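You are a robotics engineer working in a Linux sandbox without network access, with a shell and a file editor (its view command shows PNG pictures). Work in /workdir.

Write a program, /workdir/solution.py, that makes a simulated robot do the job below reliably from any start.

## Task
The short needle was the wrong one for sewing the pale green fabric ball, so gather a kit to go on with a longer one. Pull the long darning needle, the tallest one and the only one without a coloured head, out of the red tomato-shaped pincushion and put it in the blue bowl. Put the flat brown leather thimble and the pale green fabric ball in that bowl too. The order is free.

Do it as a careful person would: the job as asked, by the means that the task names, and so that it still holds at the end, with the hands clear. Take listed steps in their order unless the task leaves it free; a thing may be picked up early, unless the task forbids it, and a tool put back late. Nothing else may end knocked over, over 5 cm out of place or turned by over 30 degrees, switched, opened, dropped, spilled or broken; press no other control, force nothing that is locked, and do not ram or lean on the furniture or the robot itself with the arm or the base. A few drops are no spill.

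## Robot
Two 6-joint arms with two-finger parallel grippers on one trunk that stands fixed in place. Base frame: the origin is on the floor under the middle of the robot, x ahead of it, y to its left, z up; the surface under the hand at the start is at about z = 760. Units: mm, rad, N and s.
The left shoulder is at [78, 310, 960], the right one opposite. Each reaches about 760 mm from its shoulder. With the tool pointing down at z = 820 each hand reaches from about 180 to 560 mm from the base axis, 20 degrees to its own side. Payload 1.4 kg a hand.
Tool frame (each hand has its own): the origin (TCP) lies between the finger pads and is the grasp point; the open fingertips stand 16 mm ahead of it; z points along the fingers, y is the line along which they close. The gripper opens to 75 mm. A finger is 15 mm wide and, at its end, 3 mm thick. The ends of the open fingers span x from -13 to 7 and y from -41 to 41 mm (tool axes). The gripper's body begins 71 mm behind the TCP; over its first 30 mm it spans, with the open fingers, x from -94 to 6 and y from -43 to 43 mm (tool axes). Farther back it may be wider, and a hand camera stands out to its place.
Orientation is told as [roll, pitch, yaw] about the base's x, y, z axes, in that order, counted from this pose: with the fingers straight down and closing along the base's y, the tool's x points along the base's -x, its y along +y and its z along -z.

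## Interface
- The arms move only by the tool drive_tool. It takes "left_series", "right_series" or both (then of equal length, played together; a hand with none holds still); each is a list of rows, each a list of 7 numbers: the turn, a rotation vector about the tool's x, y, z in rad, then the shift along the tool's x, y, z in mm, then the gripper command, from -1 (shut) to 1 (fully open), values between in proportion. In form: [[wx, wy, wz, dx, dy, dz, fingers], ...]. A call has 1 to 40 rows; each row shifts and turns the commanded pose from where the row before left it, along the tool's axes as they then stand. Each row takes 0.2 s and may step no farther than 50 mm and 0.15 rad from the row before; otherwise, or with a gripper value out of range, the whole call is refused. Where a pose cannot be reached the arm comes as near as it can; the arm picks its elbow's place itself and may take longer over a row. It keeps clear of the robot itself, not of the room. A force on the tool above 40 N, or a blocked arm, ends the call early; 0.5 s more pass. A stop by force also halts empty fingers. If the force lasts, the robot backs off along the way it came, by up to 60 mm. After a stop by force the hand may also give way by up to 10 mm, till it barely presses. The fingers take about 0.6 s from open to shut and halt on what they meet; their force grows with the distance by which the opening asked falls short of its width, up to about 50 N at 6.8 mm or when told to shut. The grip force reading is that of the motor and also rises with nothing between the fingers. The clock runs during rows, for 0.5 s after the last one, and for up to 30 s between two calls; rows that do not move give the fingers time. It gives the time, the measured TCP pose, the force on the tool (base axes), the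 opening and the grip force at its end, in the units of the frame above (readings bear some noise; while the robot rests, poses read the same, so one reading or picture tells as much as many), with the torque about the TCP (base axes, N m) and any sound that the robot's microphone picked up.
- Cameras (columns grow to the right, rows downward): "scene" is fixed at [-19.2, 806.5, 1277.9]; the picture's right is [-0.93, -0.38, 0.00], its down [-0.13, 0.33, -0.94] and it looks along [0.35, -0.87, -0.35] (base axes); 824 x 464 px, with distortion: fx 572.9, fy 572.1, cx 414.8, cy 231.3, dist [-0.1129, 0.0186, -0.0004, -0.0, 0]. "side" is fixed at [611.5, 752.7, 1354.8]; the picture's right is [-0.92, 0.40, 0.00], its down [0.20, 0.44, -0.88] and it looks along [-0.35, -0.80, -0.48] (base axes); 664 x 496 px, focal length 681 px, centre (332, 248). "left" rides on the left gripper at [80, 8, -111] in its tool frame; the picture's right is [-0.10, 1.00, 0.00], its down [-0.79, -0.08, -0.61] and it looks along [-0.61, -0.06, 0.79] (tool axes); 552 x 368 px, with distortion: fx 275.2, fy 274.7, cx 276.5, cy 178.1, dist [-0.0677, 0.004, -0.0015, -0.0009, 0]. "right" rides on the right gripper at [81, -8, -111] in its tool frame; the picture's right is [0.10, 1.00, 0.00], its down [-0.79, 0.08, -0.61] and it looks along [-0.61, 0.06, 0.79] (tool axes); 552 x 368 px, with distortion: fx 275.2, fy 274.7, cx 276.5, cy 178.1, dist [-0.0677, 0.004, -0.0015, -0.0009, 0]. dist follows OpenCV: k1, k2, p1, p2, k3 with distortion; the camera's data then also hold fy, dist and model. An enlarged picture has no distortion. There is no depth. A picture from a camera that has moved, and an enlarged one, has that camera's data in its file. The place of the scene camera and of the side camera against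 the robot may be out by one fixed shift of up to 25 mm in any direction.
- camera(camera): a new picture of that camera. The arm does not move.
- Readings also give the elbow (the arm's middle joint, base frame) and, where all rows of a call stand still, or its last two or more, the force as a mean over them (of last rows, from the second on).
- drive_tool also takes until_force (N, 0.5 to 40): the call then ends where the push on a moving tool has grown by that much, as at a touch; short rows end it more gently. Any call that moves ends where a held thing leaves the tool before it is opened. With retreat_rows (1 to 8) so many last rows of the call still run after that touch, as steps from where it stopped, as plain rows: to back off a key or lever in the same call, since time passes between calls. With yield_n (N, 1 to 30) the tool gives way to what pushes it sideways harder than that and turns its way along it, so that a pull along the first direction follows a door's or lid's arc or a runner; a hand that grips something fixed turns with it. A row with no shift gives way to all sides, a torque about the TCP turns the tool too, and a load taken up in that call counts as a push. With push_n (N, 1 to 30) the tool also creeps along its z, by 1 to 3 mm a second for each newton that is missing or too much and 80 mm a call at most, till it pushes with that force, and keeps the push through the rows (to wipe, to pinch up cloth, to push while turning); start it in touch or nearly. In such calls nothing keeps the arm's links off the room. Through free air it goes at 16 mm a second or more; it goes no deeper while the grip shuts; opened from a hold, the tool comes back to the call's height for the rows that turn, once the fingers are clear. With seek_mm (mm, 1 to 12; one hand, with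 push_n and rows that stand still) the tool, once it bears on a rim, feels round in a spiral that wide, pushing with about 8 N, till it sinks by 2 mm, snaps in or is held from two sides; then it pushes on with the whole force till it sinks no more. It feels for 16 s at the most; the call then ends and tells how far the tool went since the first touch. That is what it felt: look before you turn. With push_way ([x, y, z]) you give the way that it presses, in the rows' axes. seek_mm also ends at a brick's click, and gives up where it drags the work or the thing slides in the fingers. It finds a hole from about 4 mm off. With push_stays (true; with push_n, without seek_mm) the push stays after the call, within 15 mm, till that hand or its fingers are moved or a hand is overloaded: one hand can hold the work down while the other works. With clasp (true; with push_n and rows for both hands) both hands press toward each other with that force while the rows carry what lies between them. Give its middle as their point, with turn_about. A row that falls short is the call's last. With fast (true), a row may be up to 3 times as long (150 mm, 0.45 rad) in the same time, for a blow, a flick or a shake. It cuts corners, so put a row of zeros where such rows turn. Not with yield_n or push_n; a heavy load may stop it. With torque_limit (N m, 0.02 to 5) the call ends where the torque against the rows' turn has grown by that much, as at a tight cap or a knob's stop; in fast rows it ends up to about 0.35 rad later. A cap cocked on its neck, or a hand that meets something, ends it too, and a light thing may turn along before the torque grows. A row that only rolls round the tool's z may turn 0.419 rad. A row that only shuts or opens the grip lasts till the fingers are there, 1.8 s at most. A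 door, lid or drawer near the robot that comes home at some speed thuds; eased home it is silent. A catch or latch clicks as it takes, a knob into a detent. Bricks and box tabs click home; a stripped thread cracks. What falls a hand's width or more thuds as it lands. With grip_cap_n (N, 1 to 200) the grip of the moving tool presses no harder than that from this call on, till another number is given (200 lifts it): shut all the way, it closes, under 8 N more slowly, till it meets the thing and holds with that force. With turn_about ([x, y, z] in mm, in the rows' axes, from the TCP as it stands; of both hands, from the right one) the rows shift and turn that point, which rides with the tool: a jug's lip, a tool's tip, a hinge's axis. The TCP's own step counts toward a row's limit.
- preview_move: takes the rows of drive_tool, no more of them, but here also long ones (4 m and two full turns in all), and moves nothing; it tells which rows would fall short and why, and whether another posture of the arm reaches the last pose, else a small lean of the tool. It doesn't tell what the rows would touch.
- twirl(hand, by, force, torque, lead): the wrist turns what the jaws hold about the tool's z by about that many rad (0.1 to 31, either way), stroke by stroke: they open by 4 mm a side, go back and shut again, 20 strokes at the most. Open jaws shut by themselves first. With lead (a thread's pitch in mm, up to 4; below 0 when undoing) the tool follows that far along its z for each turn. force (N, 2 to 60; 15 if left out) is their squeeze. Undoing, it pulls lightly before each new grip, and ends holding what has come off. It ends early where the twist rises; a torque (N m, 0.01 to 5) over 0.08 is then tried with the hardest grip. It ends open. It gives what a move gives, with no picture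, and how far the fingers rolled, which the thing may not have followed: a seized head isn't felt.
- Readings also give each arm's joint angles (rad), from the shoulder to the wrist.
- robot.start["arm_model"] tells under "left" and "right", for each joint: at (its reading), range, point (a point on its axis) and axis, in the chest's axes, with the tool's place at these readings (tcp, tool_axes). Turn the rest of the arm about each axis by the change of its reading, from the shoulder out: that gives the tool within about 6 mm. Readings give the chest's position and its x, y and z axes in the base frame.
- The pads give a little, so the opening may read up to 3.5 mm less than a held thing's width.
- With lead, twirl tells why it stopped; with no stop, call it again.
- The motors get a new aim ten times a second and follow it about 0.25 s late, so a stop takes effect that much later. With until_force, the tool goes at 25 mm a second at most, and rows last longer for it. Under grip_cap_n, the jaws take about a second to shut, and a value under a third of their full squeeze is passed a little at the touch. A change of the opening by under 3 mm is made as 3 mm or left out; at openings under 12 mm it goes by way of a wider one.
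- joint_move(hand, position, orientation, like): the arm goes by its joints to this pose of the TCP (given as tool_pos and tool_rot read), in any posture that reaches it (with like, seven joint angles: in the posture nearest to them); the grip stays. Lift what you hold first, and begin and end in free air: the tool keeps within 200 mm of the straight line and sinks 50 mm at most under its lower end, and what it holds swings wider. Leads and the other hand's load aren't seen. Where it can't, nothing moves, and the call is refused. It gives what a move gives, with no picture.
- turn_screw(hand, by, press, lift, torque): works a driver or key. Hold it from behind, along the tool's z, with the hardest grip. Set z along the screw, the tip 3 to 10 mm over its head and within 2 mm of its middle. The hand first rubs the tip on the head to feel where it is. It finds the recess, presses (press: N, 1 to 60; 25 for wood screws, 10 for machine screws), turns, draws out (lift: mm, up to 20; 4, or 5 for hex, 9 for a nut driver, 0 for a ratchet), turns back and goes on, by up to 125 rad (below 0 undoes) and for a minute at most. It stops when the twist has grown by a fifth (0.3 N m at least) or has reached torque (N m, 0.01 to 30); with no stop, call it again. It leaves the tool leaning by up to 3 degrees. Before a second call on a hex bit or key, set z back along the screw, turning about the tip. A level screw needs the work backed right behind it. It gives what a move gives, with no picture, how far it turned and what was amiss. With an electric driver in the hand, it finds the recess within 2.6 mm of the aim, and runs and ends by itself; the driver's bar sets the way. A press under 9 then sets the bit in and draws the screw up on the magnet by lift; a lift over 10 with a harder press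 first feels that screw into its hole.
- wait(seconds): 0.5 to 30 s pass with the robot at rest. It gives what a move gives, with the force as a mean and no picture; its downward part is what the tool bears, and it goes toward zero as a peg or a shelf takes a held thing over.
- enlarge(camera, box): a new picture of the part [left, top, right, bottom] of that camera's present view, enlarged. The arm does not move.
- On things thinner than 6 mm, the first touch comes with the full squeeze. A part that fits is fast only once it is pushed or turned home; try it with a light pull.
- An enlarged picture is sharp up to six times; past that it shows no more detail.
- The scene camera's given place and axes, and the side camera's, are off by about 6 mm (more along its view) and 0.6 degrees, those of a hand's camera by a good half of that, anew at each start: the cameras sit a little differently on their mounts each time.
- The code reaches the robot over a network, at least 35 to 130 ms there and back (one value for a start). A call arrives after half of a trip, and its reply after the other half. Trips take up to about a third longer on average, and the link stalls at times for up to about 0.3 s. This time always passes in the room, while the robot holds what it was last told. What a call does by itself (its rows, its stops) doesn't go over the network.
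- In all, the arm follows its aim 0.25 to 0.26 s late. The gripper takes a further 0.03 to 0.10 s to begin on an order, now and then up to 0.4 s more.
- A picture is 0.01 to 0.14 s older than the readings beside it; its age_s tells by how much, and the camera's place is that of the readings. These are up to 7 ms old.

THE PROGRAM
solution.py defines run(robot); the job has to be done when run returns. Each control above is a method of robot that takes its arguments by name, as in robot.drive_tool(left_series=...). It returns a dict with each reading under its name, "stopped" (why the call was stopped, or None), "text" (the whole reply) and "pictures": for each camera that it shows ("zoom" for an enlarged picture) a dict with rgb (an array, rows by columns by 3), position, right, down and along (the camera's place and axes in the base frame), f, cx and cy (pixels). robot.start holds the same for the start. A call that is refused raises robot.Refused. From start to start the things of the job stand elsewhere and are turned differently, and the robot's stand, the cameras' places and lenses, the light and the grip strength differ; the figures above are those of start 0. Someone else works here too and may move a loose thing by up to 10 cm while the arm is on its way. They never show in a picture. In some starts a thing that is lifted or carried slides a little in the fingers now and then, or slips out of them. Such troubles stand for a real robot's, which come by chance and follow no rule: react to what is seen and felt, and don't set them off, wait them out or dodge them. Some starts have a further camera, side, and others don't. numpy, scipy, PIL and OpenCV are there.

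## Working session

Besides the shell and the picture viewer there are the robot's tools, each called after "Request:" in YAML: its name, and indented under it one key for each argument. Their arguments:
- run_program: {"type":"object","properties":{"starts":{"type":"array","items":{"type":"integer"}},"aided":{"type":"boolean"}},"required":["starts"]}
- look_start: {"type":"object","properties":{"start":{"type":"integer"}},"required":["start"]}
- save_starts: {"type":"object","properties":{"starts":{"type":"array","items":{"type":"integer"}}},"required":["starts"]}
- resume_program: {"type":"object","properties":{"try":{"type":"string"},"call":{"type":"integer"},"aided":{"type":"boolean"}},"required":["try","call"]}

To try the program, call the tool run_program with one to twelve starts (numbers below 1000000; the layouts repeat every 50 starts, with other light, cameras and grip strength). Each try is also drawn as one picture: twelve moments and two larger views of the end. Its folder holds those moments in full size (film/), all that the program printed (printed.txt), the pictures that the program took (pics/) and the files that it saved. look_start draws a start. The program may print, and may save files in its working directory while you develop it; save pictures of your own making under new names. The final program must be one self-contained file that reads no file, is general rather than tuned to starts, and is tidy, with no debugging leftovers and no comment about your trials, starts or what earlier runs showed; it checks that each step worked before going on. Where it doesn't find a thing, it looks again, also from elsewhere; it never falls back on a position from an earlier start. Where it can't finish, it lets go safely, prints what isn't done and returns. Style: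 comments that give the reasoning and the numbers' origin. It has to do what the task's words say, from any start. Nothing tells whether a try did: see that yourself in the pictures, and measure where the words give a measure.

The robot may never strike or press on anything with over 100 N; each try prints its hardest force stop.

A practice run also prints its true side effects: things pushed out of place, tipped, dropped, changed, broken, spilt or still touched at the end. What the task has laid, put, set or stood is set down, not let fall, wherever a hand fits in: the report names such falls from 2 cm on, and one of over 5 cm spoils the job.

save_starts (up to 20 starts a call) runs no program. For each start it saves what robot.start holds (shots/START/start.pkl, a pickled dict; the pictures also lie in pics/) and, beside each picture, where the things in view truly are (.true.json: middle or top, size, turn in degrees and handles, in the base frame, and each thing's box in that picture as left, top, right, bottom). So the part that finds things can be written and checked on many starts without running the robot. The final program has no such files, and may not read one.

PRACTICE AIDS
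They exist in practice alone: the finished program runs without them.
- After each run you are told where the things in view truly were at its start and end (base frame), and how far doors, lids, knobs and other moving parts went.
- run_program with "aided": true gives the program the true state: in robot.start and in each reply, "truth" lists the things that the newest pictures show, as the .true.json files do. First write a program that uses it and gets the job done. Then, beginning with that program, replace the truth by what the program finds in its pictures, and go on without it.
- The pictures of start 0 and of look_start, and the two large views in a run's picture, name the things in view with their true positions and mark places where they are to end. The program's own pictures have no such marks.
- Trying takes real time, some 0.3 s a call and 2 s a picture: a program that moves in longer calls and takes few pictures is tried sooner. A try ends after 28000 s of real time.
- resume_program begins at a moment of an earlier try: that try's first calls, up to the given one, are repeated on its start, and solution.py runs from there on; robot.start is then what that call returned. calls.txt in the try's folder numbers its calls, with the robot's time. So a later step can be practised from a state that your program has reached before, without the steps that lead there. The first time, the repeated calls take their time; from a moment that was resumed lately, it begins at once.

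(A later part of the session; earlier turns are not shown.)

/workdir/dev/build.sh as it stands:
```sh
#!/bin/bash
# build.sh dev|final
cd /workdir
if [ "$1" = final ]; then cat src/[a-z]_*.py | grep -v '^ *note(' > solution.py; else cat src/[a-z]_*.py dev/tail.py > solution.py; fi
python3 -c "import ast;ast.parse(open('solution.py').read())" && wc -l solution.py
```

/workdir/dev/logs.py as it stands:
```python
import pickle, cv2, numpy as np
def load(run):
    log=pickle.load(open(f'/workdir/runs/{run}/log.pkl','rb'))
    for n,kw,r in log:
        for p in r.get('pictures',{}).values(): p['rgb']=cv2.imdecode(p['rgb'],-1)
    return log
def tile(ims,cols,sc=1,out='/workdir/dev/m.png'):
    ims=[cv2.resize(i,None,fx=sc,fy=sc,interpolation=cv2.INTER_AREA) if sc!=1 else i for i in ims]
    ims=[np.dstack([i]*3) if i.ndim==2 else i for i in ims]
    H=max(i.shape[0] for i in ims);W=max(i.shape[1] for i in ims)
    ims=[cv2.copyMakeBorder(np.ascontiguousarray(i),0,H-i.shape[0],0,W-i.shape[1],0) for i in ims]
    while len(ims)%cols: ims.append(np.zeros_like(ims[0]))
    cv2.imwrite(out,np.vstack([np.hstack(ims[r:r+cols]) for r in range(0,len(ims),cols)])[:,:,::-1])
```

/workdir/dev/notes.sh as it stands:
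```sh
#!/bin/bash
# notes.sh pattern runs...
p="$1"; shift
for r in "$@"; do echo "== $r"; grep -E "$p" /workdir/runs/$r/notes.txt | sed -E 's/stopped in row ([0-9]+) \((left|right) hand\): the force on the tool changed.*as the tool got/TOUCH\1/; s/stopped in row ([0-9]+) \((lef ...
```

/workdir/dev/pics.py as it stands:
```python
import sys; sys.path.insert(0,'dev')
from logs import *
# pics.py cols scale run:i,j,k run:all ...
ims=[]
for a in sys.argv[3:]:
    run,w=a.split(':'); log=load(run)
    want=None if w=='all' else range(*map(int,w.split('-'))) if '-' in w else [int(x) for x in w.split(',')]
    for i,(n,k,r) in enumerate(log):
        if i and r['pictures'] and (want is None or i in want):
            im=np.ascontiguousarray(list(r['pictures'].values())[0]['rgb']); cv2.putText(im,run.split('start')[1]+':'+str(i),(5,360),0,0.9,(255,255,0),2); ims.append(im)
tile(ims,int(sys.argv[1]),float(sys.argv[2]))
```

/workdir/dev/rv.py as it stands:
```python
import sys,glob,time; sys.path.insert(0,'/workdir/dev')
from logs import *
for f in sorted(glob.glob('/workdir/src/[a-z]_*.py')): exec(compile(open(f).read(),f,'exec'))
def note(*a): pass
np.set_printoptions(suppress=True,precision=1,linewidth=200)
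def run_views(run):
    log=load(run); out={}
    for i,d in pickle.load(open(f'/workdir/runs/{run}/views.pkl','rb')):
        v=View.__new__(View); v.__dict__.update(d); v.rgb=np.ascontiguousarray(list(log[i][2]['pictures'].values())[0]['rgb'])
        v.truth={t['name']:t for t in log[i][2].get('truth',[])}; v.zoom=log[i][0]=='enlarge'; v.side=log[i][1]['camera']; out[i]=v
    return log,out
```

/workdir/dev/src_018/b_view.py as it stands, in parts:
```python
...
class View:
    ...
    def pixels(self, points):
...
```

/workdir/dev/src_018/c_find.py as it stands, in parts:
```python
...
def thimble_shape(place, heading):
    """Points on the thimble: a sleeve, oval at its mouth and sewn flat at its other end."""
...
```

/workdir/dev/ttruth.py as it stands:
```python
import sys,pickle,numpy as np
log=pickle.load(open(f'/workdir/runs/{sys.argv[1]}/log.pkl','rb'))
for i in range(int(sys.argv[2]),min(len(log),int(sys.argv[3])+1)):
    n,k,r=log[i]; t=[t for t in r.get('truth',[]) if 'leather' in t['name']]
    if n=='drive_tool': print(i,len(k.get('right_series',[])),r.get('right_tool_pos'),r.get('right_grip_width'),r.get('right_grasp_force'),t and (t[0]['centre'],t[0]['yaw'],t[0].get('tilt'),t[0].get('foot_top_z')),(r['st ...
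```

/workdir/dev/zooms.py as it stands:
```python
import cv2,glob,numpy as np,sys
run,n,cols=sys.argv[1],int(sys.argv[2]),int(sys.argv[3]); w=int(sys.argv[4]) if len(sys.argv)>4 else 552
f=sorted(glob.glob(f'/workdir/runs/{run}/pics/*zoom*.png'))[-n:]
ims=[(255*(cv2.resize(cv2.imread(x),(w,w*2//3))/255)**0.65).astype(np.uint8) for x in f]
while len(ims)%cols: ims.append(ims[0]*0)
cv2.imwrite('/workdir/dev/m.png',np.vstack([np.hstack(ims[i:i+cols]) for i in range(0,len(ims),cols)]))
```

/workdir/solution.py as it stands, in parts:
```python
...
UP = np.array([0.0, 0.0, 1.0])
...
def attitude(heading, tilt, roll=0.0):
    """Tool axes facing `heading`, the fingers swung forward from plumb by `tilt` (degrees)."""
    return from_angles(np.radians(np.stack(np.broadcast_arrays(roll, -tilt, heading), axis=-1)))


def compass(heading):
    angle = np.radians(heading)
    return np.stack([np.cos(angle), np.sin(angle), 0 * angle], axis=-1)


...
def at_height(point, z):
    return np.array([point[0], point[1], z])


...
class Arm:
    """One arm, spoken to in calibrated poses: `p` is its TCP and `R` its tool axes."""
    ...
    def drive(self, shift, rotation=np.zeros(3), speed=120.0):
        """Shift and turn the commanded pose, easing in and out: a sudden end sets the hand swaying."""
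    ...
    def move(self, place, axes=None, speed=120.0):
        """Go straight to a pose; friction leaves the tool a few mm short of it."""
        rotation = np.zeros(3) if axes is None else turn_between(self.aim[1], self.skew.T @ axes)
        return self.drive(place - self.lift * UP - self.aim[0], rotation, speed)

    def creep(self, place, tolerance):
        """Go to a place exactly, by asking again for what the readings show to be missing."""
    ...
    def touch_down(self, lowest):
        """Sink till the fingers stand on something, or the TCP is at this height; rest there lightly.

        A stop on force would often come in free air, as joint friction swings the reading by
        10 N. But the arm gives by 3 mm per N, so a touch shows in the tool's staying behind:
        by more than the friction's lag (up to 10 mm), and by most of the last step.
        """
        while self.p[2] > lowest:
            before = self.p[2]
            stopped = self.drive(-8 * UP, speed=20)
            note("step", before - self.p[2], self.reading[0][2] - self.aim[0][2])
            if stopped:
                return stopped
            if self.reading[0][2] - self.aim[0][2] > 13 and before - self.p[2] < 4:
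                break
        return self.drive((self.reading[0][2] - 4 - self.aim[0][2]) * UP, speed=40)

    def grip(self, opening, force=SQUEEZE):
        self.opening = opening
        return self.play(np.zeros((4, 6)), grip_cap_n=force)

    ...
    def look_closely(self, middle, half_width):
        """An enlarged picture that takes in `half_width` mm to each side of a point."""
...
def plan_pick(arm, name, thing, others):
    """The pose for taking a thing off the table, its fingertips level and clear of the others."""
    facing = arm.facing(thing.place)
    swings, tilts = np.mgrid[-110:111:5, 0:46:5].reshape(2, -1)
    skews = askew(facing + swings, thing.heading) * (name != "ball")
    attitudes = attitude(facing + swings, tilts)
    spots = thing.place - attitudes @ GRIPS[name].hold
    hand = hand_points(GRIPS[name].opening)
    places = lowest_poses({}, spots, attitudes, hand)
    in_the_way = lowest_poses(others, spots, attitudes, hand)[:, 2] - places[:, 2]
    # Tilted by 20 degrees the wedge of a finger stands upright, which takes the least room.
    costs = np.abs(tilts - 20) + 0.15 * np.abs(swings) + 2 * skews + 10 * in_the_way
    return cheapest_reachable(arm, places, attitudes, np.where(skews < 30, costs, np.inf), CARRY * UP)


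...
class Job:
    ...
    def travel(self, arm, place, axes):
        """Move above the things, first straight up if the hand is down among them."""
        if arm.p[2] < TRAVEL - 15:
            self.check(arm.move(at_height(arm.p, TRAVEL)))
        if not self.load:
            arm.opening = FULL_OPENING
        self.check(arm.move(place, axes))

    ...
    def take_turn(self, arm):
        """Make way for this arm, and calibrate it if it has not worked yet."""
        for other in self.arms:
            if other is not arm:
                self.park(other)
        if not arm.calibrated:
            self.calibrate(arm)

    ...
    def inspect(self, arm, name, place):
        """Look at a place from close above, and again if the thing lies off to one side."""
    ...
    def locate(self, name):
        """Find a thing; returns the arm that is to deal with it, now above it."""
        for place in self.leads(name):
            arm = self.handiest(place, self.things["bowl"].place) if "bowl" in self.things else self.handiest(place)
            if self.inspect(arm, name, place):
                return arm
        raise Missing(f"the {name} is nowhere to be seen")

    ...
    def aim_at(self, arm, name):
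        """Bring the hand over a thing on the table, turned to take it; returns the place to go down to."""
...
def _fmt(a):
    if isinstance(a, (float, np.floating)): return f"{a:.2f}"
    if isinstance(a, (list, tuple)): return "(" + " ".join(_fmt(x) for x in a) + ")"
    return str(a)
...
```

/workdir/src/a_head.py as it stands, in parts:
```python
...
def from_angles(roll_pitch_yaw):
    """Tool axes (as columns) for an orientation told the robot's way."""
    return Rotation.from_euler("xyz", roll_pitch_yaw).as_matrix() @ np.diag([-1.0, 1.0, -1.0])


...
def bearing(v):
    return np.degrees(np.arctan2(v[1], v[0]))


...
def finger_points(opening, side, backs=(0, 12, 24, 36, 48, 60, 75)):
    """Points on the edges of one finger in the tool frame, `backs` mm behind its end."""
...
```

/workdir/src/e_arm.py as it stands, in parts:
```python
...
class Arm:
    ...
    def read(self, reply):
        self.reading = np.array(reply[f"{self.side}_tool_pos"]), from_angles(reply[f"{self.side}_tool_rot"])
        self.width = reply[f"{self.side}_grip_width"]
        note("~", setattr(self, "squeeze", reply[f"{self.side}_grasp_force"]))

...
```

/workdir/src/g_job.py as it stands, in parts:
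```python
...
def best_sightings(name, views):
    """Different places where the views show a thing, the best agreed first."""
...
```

```bash
cd /workdir && python3 - <<'EOF'
import pickle
log=pickle.load(open('runs/024_start21/log.pkl','rb'))
print([t for t in log[18][2].get('truth',[]) if 'leather' in t['name']])
print([i for i,(n,k,r) in enumerate(log) if n=='camera'][:30])
EOF
python3 dev/pics.py 3 1.0 021_start21:68,113,118 024_start16:399,403,407
```

```text
[{'name': 'leather thimble', 'centre': [450.0, -314.0, 766.0], 'size': [46.0, 25.0, 12.0], 'yaw': 60.0, 'tilt': 0, 'foot_top_z': [760.0, 773.0]}]
[4, 7, 10, 13, 17, 30, 34, 47, 51, 74, 78, 100, 104, 126, 130, 152, 156, 169, 173, 185, 189, 194, 208, 212, 225, 240, 244, 249, 266, 270]
```

View /workdir/dev/m.png

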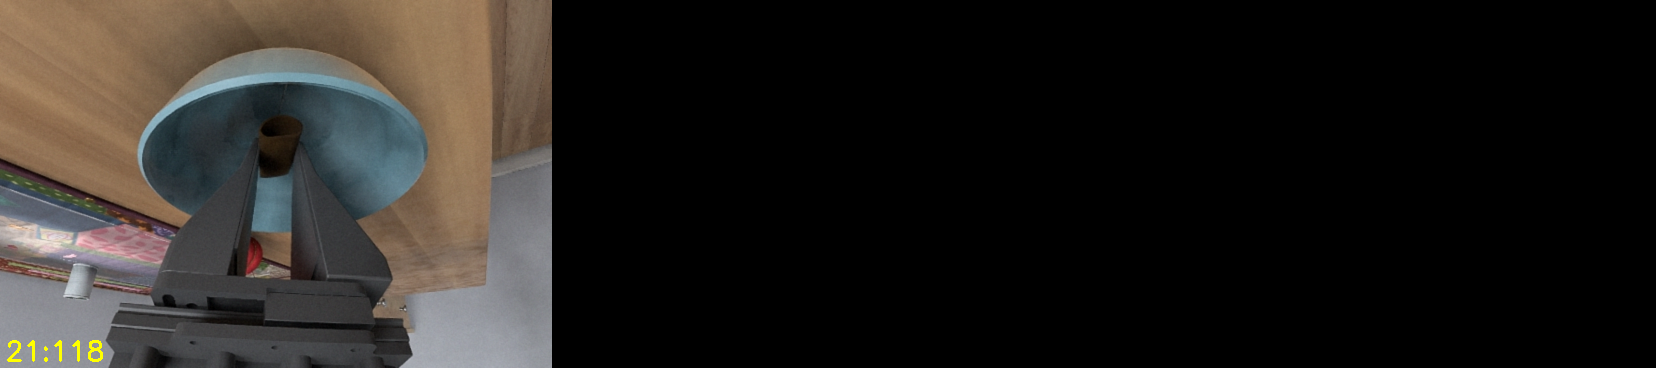

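```bash
cd /workdir && cat > dev/aim.py <<'EOF'
from rv import *
import re
for run in sorted(sum((glob.glob('runs/'+g) for g in sys.argv[1:]),[])):
    N=open(run+'/notes.txt').read(); log=pickle.load(open(run+'/log.pkl','rb')); out=[]
    for name,key in (('thimble','leather'),('ball','fabric ball')):
        m=re.search(r'\[(\d+)\] grip '+name+r' (\S+)',N)
        if not m: continue
        i=int(m.group(1)); side='left' if 'left_series' in log[i][1] else 'right'
        T=lambda j:[t for t in log[j][2].get('truth',[]) if key in t['name']]
        j=max(j for j in range(i) if log[j][0]=='camera')
        if not T(i) or not T(j): continue
        R=from_angles(log[i][2][side+'_tool_rot']); d=np.array(T(i)[0]['centre'])-T(j)[0]['centre']
        out.append('%s %s y %5.1f w %4s tilt %3s head %4.0f'%(name[0],side[0],d@R[:,1],m.group(2),T(i)[0].get('tilt'),bearing(-R[:,0])))
    print(run[5:].ljust(12),' | '.join(out),re.findall(r'skew right \S+ (\[.*\])',N)[:1],re.findall(r'offset (.*)',N)[-1:])
EOF
python3 dev/aim.py '011*' '012*' '018*' '021*' '024*'
cat > dev/ov.py <<'EOF'
from rv import *
ims=[]
for a in sys.argv[1:]:
    run,w=a.split(':'); log,V=run_views(run)
    for i in map(int,w.split(',')):
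        v=V[i]; im=(255*(v.rgb/255)**0.7).astype(np.uint8); im=cv2.resize(im,None,fx=1.5,fy=1.5)
        for s in best_sightings('thimble',[v])[:3]:
            o=cv2.convexHull((1.5*v.pixels(thimble_shape(s.place,s.heading))).astype(np.int32)); cv2.polylines(im,[o],True,(0,255,0),1); cv2.putText(im,'%.2f'%s.score,tuple(o[0,0].tolist()),0,0.5,(0,255,0))
        for sd in (-1,1):
            for p in 1.5*v.pixels(v.tcp+finger_points(v.opening,sd,(0,24))@v.tool.T): cv2.circle(im,tuple(p.astype(int).tolist()),1,(255,0,0),-1)
        cv2.putText(im,a.split('start')[1].split(':')[0]+':'+str(i),(5,540),0,0.9,(255,255,0),2); ims.append(im)
while len(ims)%2: ims.append(ims[0]*0)
cv2.imwrite('dev/m.png',np.vstack([np.hstack(ims[i:i+2]) for i in range(0,len(ims),2)])[...,::-1])
EOF
python3 dev/ov.py 024_start21:17,34 024_start16:402,410
```

```text
011_start12  t r y  10.0 w 18.80 tilt   1 head  -84 | b r y  -2.9 w 26.80 tilt   3 head   21 ['[-1.8  0.3  3.3]'] ['[-2.4  1.9  3.8]']
011_start2   t r y -15.7 w 18.50 tilt   1 head   40 | b l y   2.8 w 25.90 tilt   3 head  -44 ['[-1.2 -1.1 -6.3]'] ['[ 6.  -2.8 -0.8]']
011_start4   t r y  -5.1 w 19.20 tilt   0 head   83 | b r y  -3.5 w 27.10 tilt   2 head   25 ['[ 0.1 -0.5 -0.5]'] ['[-1.1  0.9 -1.1]']
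011_start5   t r y   2.0 w 18.80 tilt   0 head    7 | b r y   4.5 w 26.40 tilt   2 head   27 ['[ 3.  -0.8 -2.5]'] ['[-0.5 -3.8 -0.1]']
011_start7   t r y -16.2 w 19.20 tilt   2 head   44 | b r y  -8.2 w 27.50 tilt   1 head   16 ['[-4.  -0.7  2.6]'] ['[ 1.7 -3.3 -0.4]']
011_start8   t r y  -0.6 w 19.20 tilt   0 head  -22 | b r y   0.1 w 26.50 tilt   0 head   41 ['[-1.1  1.7 -1. ]'] ['[-4.2 -3.1  6.7]']
012_start10  t r y  -3.0 w 18.60 tilt   0 head   93 | b r y  -4.1 w 23.80 tilt  11 head   25 ['[0. 0. 0.]'] ['[-1.3 -1.6  3.8]']
012_start11  t r y   1.1 w 18.60 tilt   0 head  -83 | b r y  -1.1 w 26.00 tilt  14 head   17 ['[-1.  -0.3  1. ]'] ['[ 1.8 -0.5  3.9]']
012_start13  t r y   1.0 w 18.50 tilt   0 head   -1 | b r y   0.1 w 25.40 tilt   3 head   30 ['[ 3.4 -1.4 -2.1]'] ['[1.2 1.6 5. ]']
012_start9   t r y  -9.9 w 18.50 tilt   0 head   76 | b r y  -2.2 w 25.50 tilt   1 head   35 ['[ 1.8 -0.6 -2.2]'] ['[ 3.2 -1.3 -1. ]']
018_start14  t r y   1.3 w 18.60 tilt   1 head  -63 | b r y   2.0 w 26.20 tilt   0 head   20 ['[ 0.3 -2.2  0.1]'] ['[1.4 1.4 1.3]']
018_start15  t r y   4.6 w 18.90 tilt   0 head   67 | b r y   2.7 w 23.80 tilt  17 head   22 ['[ 4.1 -0.6 -3.9]'] ['[0.2 0.6 2.1]']
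018_start16  t r y  -2.0 w 18.70 tilt   2 head  -10 | b r y  -0.5 w 24.80 tilt   1 head   26 ['[-0.6 -0.9  1.3]'] ['[7.  2.1 0.7]']
018_start17  t r y   0.0 w 18.90 tilt   0 head   29 | b r y  -0.9 w 25.10 tilt   0 head   24 ['[-1.1 -0.8  2.7]'] ['[ 2.  -3.3 -5.1]']
018_start18  t r y  -3.0 w 18.90 tilt   0 head   88 | b l y  -1.9 w 27.60 tilt   1 head  -56 ['[ 0.2 -0.2 -1.3]'] ['[ 2.8  1.4 -3.8]']
018_start19  t r y   1.3 w 18.60 tilt   0 head  -69 | b r y  -0.5 w 25.30 tilt   1 head   24 ['[-1.6 -0.1  3.6]'] ['[2.2 0.6 1.5]']
018_start20   ['[-3.5  0.3  2.1]'] ['[-2.6  4.5  2.7]']
018_start21  t r y -11.8 w 18.50 tilt   5 head   58 | b r y  -9.9 w 24.10 tilt  29 head   16 ['[-9.  -1.6  0.7]'] ['[-5.  -0.1  5.2]']
018_start22  t r y   3.0 w 18.80 tilt   0 head   -6 | b r y  -1.8 w 24.80 tilt   1 head   23 ['[0.2 0.2 1.5]'] ['[ 0.1 -1.6  2.8]']
018_start23  t r y   0.0 w 18.90 tilt   0 head   58 | b r y  -2.8 w 26.20 tilt   1 head   36 ['[ 1.4 -0.1 -1.4]'] ['[-2.8  0.3 -0.8]']
018_start24  t r y  -1.9 w 18.90 tilt   0 head  -59 | b r y  -0.5 w 25.70 tilt   1 head   26 ['[ 0.4 -1.1 -2.7]'] ['[ 3.8 -0.9  6.7]']
018_start25  t r y  -1.2 w 18.50 tilt   1 head   10 | b r y   1.3 w 24.80 tilt   1 head   25 ['[-1.3 -2.   1.7]'] ['[-1.2 -0.   8.4]']
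021_start12  t r y   4.0 w 18.40 tilt   1 head  -83 | b r y  -5.7 w 24.00 tilt   1 head   21 ['[-2.2  0.2  3.4]'] ['[-2.4  1.9  3.8]']
021_start16  t r y  -3.0 w 18.90 tilt   1 head   -9 | b r y   0.0 w 25.70 tilt   1 head   27 ['[-0.4 -0.6  0.8]'] ['[6.9 2.1 0.6]']
021_start20  t r y  -7.8 w 18.50 tilt   1 head   47 | b r y  -6.2 w 24.80 tilt   3 head   24 ['[-3.4 -0.2  2.6]'] ['[-2.4  4.5  2.8]']
021_start21  t r y  -9.2 w 18.90 tilt   3 head   59 | b r y  -7.7 w 24.40 tilt  16 head   16 ['[-7.9 -0.9  1.1]'] ['[-5.  -0.1  5.2]']
021_start25  t r y  -1.0 w 18.50 tilt   1 head   -0 | b r y   0.9 w 25.50 tilt   0 head   25 ['[-1.2 -1.7  1.7]'] ['[-1.2 -0.1  7.9]']
021_start9   t r y   0.0 w 18.80 tilt   0 head   77 | b r y   0.6 w 25.20 tilt   1 head   37 ['[ 2.5 -0.9 -2.3]'] ['[ 3.6 -1.2 -1.2]']
024_start16  t r y   1.0 w 18.90 tilt   2 head   -9 | b r y   1.3 w 25.80 tilt   1 head   27 ['[-0.2 -0.9  0.9]'] ['[7.  2.1 0.7]']
024_start21  t r y -11.9 w 8.50 tilt  83 head   59 | b r y  -8.9 w 23.30 tilt   4 head   16 ['[-8.9 -1.5  0.3]'] ['[-5.  -0.1  5.2]']
```

View /workdir/dev/m.png

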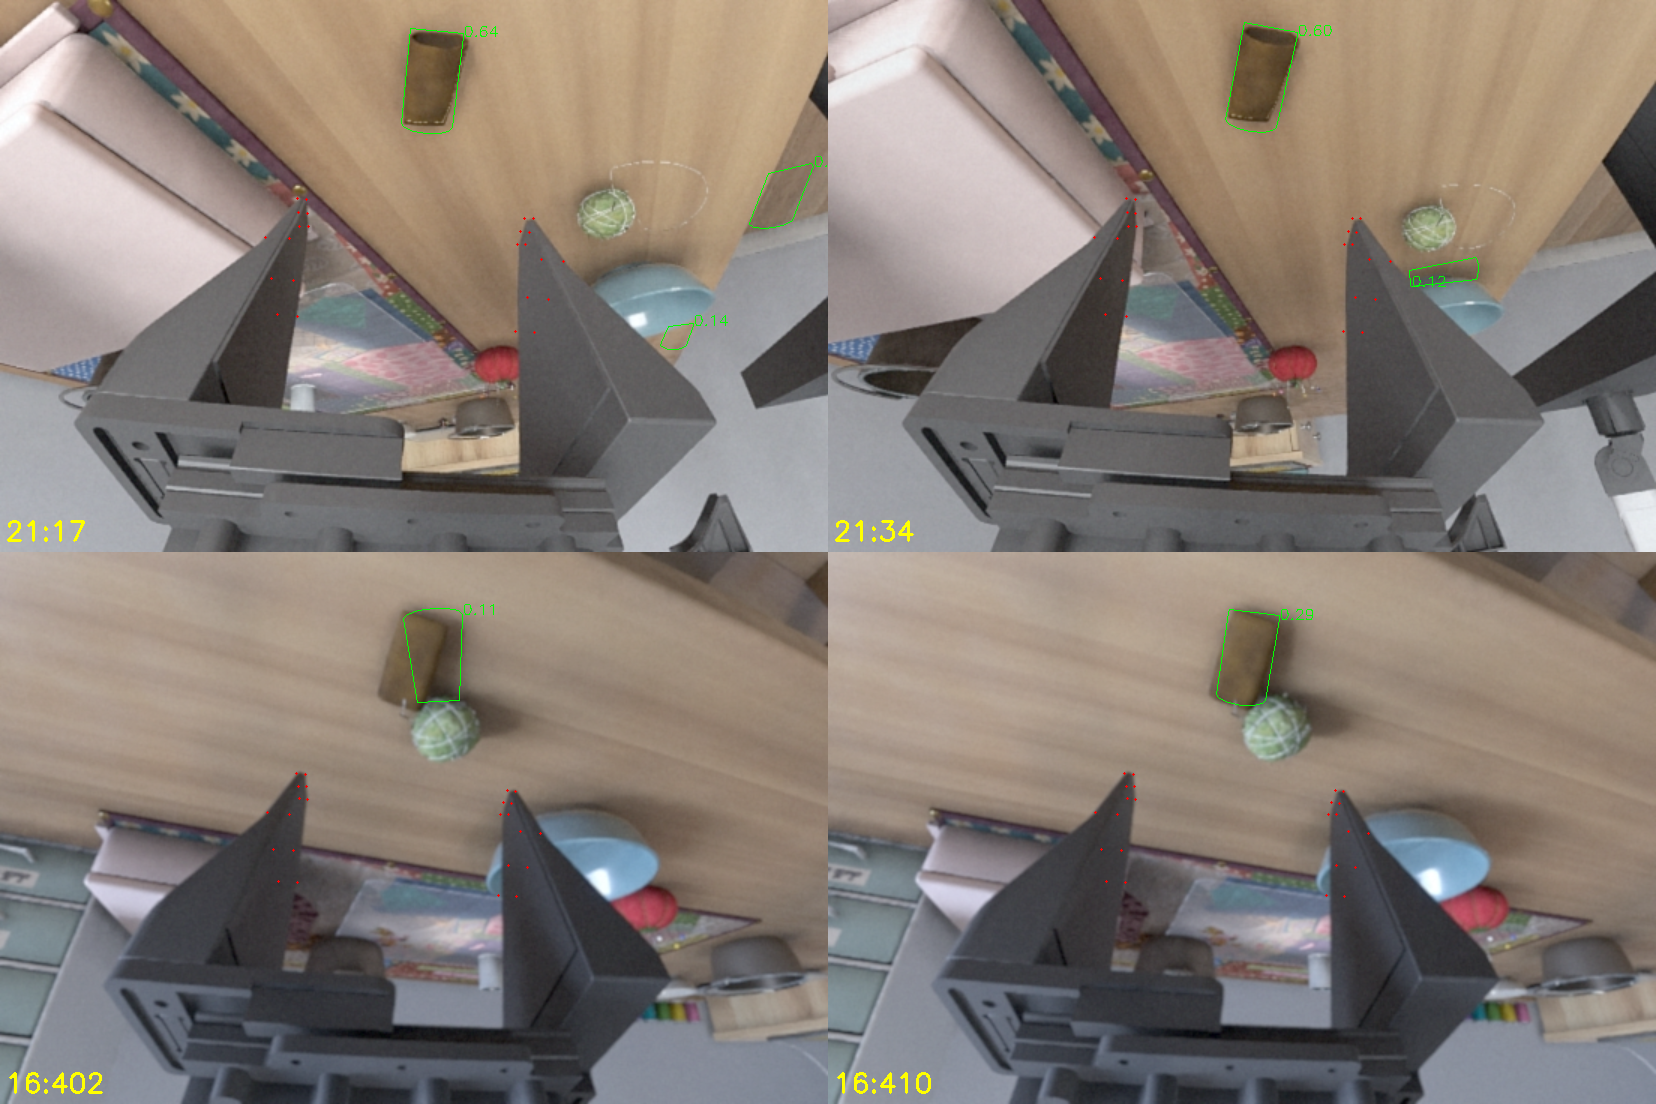

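```bash
cd /workdir && python3 dev/ttruth.py 021_start20 84 90; echo; python3 dev/ttruth.py 024_start16 306 318; echo;  python3 dev/ttruth.py 021_start21 74 78; python3 dev/ttruth.py 021_start21 91 95; echo; python3 dev/ttruth.py 021_start21 108 121; dev/notes.sh 'touch t|grip t|!!' 024_start16 | tail -8;  dev/notes.sh 'touch t|grip t|!!|skew' 010_start12
```

```text
84 3 [446.6, -237.1, 781.9] 45.8 0.0 ([443.0, -231.0, 766.0], -128.0, 0, [760.0, 773.0]) 
85 3 [446.7, -237.4, 783.3] 45.8 0.1 ([443.0, -231.0, 766.0], -128.0, 0, [760.0, 773.0]) 
86 4 [448.1, -236.9, 782.6] 18.5 18.4 ([449.0, -236.0, 766.0], -129.0, 1, [760.0, 773.0]) 
87 9 [445.1, -237.5, 849.4] 18.2 17.1 ([445.0, -236.0, 831.0], -130.0, 2, [824.0, 838.0]) 
88 19 [375.3, -46.5, 860.2] 0.0 11.1 ([391.0, -97.0, 764.0], -148.0, 169, [754.0, 774.0]) stopped in row 13 (right hand): the held
89 2 [372.5, -49.3, 874.4] 0.0 11.4 ([391.0, -97.0, 764.0], -148.0, 169, [754.0, 774.0]) 
90 18 [270.7, -398.1, 995.2] 74.9 0.0 ([391.0, -97.0, 764.0], -148.0, 169, [754.0, 774.0]) 

306 4 [333.1, -196.4, 793.3] 44.9 0.0 ([339.0, -198.0, 766.0], 178.0, 0, [760.0, 773.0]) 
307 3 [333.3, -196.2, 784.3] 44.9 0.0 ([339.0, -198.0, 766.0], 178.0, 0, [760.0, 773.0]) 
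308 3 [332.6, -196.3, 776.7] 44.9 0.2 ([339.0, -198.0, 766.0], 178.0, 0, [760.0, 773.0]) 
309 3 [333.0, -196.7, 775.5] 44.9 0.0 ([339.0, -198.0, 766.0], 178.0, 0, [760.0, 773.0]) 
310 3 [333.0, -196.8, 775.1] 44.9 0.1 ([339.0, -198.0, 766.0], 178.0, 0, [760.0, 773.0]) 
311 3 [333.0, -196.7, 775.6] 44.9 0.1 ([339.0, -198.0, 766.0], 178.0, 0, [760.0, 773.0]) 
312 4 [334.6, -196.7, 775.5] 18.9 17.6 ([340.0, -196.0, 766.0], -179.0, 1, [760.0, 773.0]) 
313 9 [330.3, -196.2, 842.6] 18.5 16.5 ([335.0, -197.0, 833.0], -179.0, 2, [826.0, 840.0]) 
314 8 [330.1, -193.9, 813.3] 18.5 17.3 ([335.0, -195.0, 804.0], -179.0, 1, [797.0, 810.0]) 
315 7 [327.6, -162.2, 810.2] 18.5 16.8 ([333.0, -163.0, 800.0], -179.0, 2, [794.0, 807.0]) 
316 8 [327.3, -183.5, 831.4] 0.0 44.8 ([330.0, -158.0, 764.0], -174.0, 169, [754.0, 774.0]) stopped in row 7 (right hand): the held 
317 3 [324.5, -184.7, 868.7] 0.0 45.7 ([330.0, -158.0, 764.0], -174.0, 169, [754.0, 774.0]) 
318 8 [348.9, -141.4, 889.4] 74.8 0.0 ([330.0, -158.0, 764.0], -174.0, 169, [754.0, 774.0]) 

74 3 [458.4, -330.1, 783.0] 45.9 0.0 ([450.0, -314.0, 766.0], 60.0, 0, [760.0, 773.0]) 
75 3 [458.5, -330.1, 784.3] 45.9 0.0 ([450.0, -314.0, 766.0], 60.0, 0, [760.0, 773.0]) 
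76 4 [458.5, -329.4, 784.2] 18.9 17.9 ([459.0, -317.0, 767.0], 67.0, 3, [760.0, 774.0]) 
77 10 [452.0, -328.2, 798.9] 8.1 17.1 ([452.0, -315.0, 780.0], 63.0, 83, [767.0, 793.0]) stopped in row 5 (right hand): the held 
78 5 [449.9, -327.7, 877.0] 8.1 16.8 ([450.0, -315.0, 857.0], 63.0, 82, [844.0, 871.0]) 
91 3 [474.3, -336.1, 782.4] 47.0 0.2 ([465.0, -318.0, 766.0], 67.0, 0, [760.0, 773.0]) 
92 3 [474.0, -336.1, 783.6] 47.0 0.0 ([465.0, -318.0, 766.0], 67.0, 0, [760.0, 773.0]) 
93 4 [474.1, -335.4, 783.2] 18.9 17.4 ([475.0, -318.0, 767.0], 76.0, 5, [760.0, 774.0]) 
94 9 [470.9, -334.5, 835.3] 0.0 39.5 ([469.0, -317.0, 764.0], 65.0, 169, [754.0, 774.0]) stopped in row 7 (right hand): the held 
95 3 [467.9, -334.2, 874.6] 0.0 39.8 ([469.0, -317.0, 764.0], 65.0, 169, [754.0, 774.0]) 

108 3 [478.8, -336.4, 782.8] 46.6 0.1 ([469.0, -317.0, 764.0], 66.0, 169, [754.0, 774.0]) 
109 3 [478.6, -336.5, 784.0] 47.0 0.1 ([469.0, -317.0, 764.0], 66.0, 169, [754.0, 774.0]) 
110 4 [478.2, -336.5, 783.1] 18.5 17.1 ([479.0, -324.0, 764.0], 67.0, 173, [755.0, 773.0]) 
111 9 [474.2, -335.3, 848.4] 18.5 16.8 ([474.0, -323.0, 829.0], 67.0, 173, [819.0, 838.0]) 
112 22 [366.4, -26.6, 859.3] 18.5 16.9 ([376.0, -31.0, 835.0], 51.0, 169, [825.0, 846.0]) 
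115 7 [359.1, -17.7, 826.1] 18.5 16.8 ([370.0, -23.0, 802.0], 51.0, 170, [792.0, 813.0]) 
116 5 [355.8, -18.5, 801.8] 18.5 17.0 ([367.0, -24.0, 778.0], 51.0, 170, [767.0, 788.0]) 
119 4 [356.2, -19.3, 795.1] 18.5 16.4 ([366.0, -24.0, 772.0], 51.0, 169, [761.0, 782.0]) 
120 4 [355.5, -19.8, 793.7] 32.6 0.0 ([366.0, -24.0, 771.0], 51.0, 167, [760.0, 783.0]) 
121 9 [354.3, -21.5, 857.7] 32.6 0.1 ([366.0, -24.0, 771.0], 51.0, 168, [760.0, 783.0]) 
[233] grip thimble 16.30 58.80 [0.5 1.  0.1]
[258] touch thimble [0.3 1.3 0.1]
[259] grip thimble 18.90 16.10 [2.  1.6 0. ]
[285] touch thimble [ 0.4  2.3 -0.2]
[286] grip thimble 18.90 16.30 [ 2.7  2.4 -0.1]
[311] touch thimble [-0.2  1.4  0.2]
[312] grip thimble 18.90 17.60 [ 1.4  1.4 -0.1]
[316] !! stopped in row 7 (right hand): the held thing left the tool; the commanded  ()
== 010_start12
[10] skew left True [ 4.8  0.3 -0.1] -5.37 offset [-0.8  0.3  2.6]
[23] skew left True [2.4 3.6 0.9] 0.89
[60] skew right True [-1.8  1.   3.2] 4.00 offset [-2.4  1.9  3.8]
[71] touch thimble [0.7 0.5 5.2]
[72] grip thimble 18.60 16.50 [ 3.1  1.1 -0.2]
[84] !! stopped in row 1 (right hand): the held thing left the tool; the commanded  ()
[231] !!  (right hand out of reach, approached as far as the arm can)
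[234] !!  (right hand out of reach, approached as far as the arm can)
[312] !!  (right hand out of reach, approached as far as the arm can)
[315] !!  (right hand out of reach, approached as far as the arm can)
```

```bash
cd /workdir && dev/build.sh dev && cat >> solution.py <<'EOF'

def _run(robot):
    job = Job(robot); arm = job.arms[1]; job.take_turn(arm)
    job.inspect(arm, "thimble", job.things["thimble"].place); t = job.things["thimble"]
    for head, side in ((80, 0), (-10, 0), (35, 0)):
        axes = attitude(head, 45); 
        job.travel(arm, at_height(t.place + 10 * compass(head), 880), axes)
        arm.move(at_height(t.place + 10 * compass(head), 795), axes); arm.look_closely(t.place, 30)
    place = job.aim_at(arm, "thimble"); arm.opening = 46
    arm.move(place + 35 * UP, speed=50); arm.creep(place + 18 * UP, 2.5); arm.touch_down(place[2] - 18)
    arm.look_closely(arm.p + 12 * arm.R[:, 2], 35); arm.grip(0.0); arm.look_closely(arm.p + 12 * arm.R[:, 2], 30)
    arm.move(arm.p + 25 * UP); arm.look_closely(arm.p + 12 * arm.R[:, 2], 30)
EOF
```

```text
1333 solution.py
```

Request:
run_program:
  starts: [16]
  aided: true

```text
start 16: the program ran to its end; ended at 64 s after 47 calls; force stops 0; side effects: thimble is still touched; picture: runs/025_start16/film.png
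truly, at the start (base frame, mm): long darning needle middle [533.0, 169.0, 811.0], turned -124.0 degrees; scrap bowl middle [443.0, 0.0, 782.0], turned 88.0 degrees; leather thimble middle [369.0, -204.0, 766.0], turned 172.0 degrees; fabric ball middle [380.0, -130.0, 775.0], turned -90.0 degrees; pot of finished beads middle [630.0, 465.0, 790.0], turned 10.0 degrees; finished fabric bead middle [630.0, 465.0, 777.0], turned -90.0 degrees; finished fabric bead middle [630.0, 493.0, 777.0], turned -90.0 degrees; finished fabric bead middle [655.0, 451.0, 777.0], turned -90.0 degrees; finished fabric bead middle [655.0, 479.0, 777.0], turned -90.0 degrees; bail of the pot of finished beads middle [680.0, 474.0, 822.0], turned to -0.0 degrees (shut 0.0, open 165.0); pincushion middle [520.0, 150.0, 782.0], turned 90.0 degrees
truly, at the end (base frame, mm): long darning needle middle [533.0, 169.0, 811.0], turned -124.0 degrees; scrap bowl middle [443.0, 0.0, 782.0], turned 88.0 degrees; leather thimble middle [367.0, -204.0, 785.0], turned 172.0 degrees; fabric ball middle [380.0, -130.0, 775.0], turned -90.0 degrees; threaded needle middle [379.0, -138.0, 781.0], turned 83.0 degrees; sewing box lid middle [692.0, -281.0, 813.0], turned to -0.0 degrees (shut 0.0, open 93.0); sewing box middle [692.0, -281.0, 785.0], turned -91.0 degrees; stray fabric scrap middle [684.0, -9.0, 766.0], its own corners [[678.0, 5.0, 766.0], [677.0, -17.0, 766.0], [689.0, -18.0, 766.0], [690.0, -7.0, 766.0]], 100% lying open; pincushion middle [520.0, 150.0, 782.0], turned 90.0 degrees; fabric scrap middle [730.0, -76.0, 766.0], its own corners [[727.0, -71.0, 766.0], [725.0, -81.0, 766.0], [732.0, -84.0, 766.0], [735.0, -70.0, 767.0]], 100% lying open; fabric scrap middle [745.0,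 -74.0, 766.0], its own corners [[736.0, -69.0, 767.0], [734.0, -78.0, 766.0], [753.0, -79.0, 766.0], [759.0, -70.0, 766.0]], 100% lying open; fabric scrap middle [749.0, -66.0, 766.0], its own corners [[740.0, -61.0, 766.0], [737.0, -71.0, 766.0], [760.0, -72.0, 766.0], [760.0, -60.0, 766.0]], 100% lying open; fabric scrap middle [748.0, -58.0, 766.0], its own corners [[743.0, -57.0, 766.0], [743.0, -62.0, 766.0], [753.0, -62.0, 766.0], [752.0, -52.0, 766.0]], 100% lying open; pot of finished beads middle [630.0, 465.0, 790.0], turned 10.0 degrees; finished fabric bead middle [630.0, 465.0, 777.0], turned -90.0 degrees; finished fabric bead middle [630.0, 493.0, 777.0], turned -90.0 degrees
truly, parts that move: bail of the pot of finished beads turns from 0 (shut) to 165 (open) degrees: -0 at the start, -0 to -0 on the way, -0 at the end; sewing box lid turns from 0 (shut) to 93 (open) degrees: -0 at the start, -0 to -0 on the way, -0 at the end
```

```bash
cd /workdir && python3 dev/zooms.py 025_start16 6 3 600
```

```text
(no output)
```

View /workdir/dev/m.png

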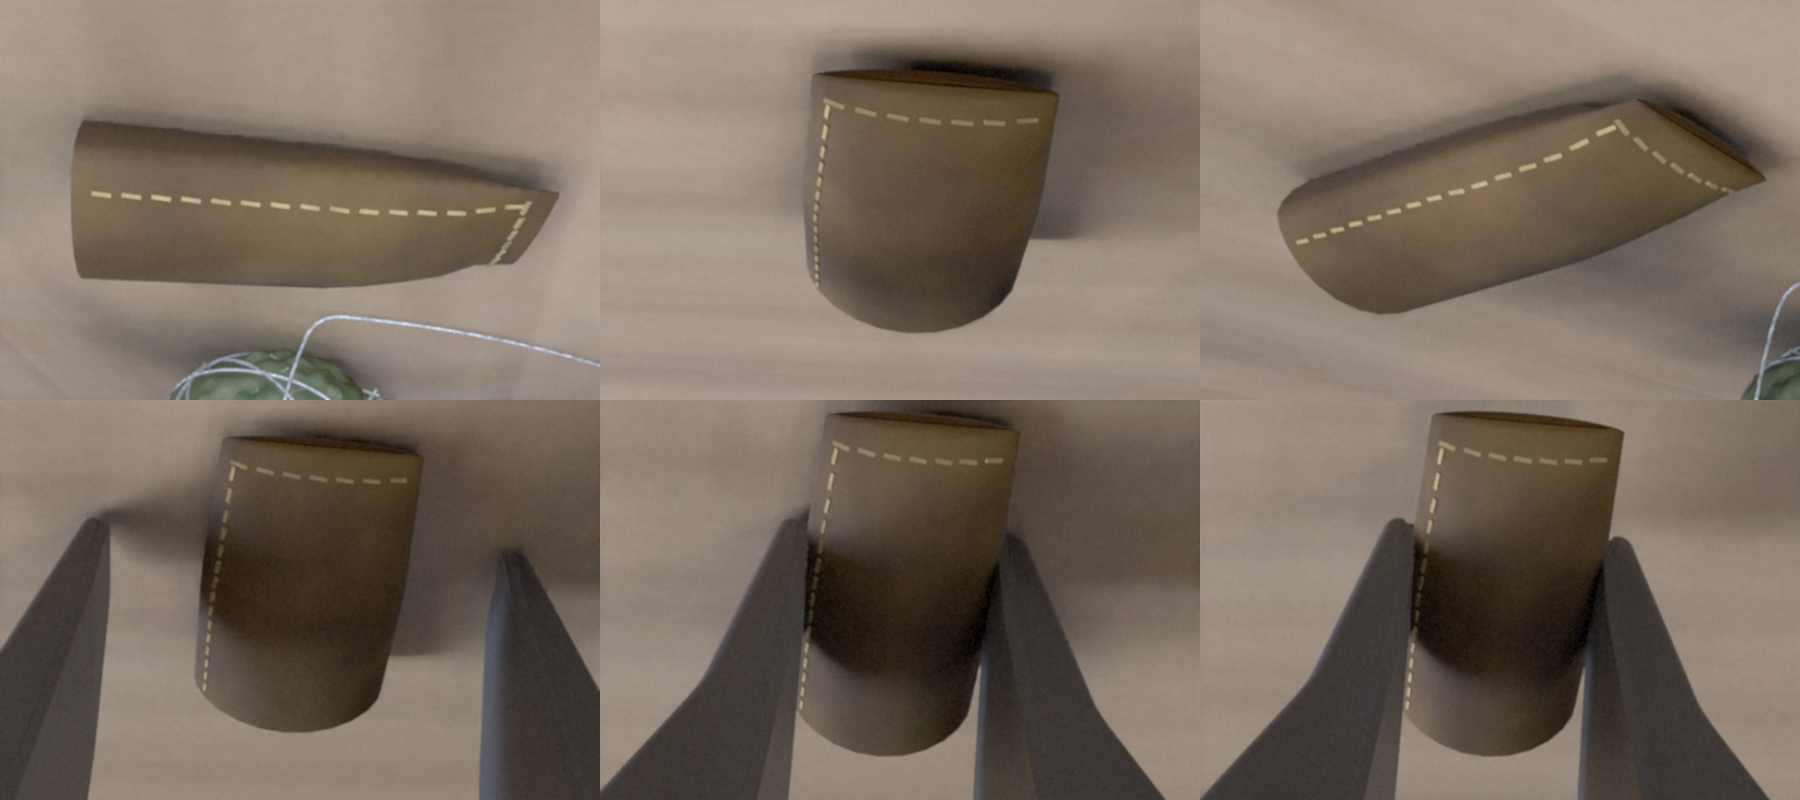

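```bash
cd /workdir && dev/build.sh dev && sed -i 's/np.abs(tilts - 20) + 0.15/3 * np.abs(tilts - EXP["tilt"]) + 0.15/; s/self.reading\[0\]\[2\] - 4 - self.aim/self.reading[0][2] - EXP["ease"] - self.aim/' solution.py && cat >> solution.py <<'EOF'

EXP = {}
def _run(robot):
    job = Job(robot); arm = job.arms[1]; job.take_turn(arm); name = "thimble"
    def T():
        t = [t for t in robot.log[-1][2].get('truth', []) if 'leather' in t['name']]; return t[0] if t else None
    for tilt, ease, force in [(20, 12, 20), (0, 12, 20), (0, 4, 20), (35, 12, 20), (20, 4, 8), (20, 12, 8), (20, 12, 200), (10, 12, 20), (20, 4, 200), (20, 4, 20)]:
        EXP.update(tilt=tilt, ease=ease); Arm.grip.__defaults__ = (force,); out = []
        try:
            if name not in job.things: job.locate(name)
            place = job.aim_at(arm, name); arm.opening = 46
            arm.move(place + 35 * UP, speed=50); arm.creep(place + 18 * UP, 2.5); arm.touch_down(place[2] - 18); arm.lift += place[2] - arm.p[2]
            p0 = arm.p; t0 = T(); arm.grip(0.0); out.append((arm.width, arm.squeeze, (arm.p - p0).round(1))); p1 = arm.p; t1 = T()
            arm.drive(28 * UP + p1 - arm.lift * UP - arm.aim[0], speed=40)
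            for k in range(4):
                t = T(); out.append((arm.width, round(t['centre'][2] - t1['centre'][2] - arm.p[2] + p1[2], 1), t['tilt']))
                if k < 3: arm.read(robot.wait(seconds=10))
            arm.creep(place + UP, 1.5); arm.grip(40); arm.move(place + 75 * UP, speed=50)
            print(tilt, round(np.degrees(np.arccos(-arm.R[2, 2]))), ease, force, t0['tilt'], _fmt(out))
        except Trouble as t:
            print(tilt, ease, force, t)
EOF
```

```text
1333 solution.py
```

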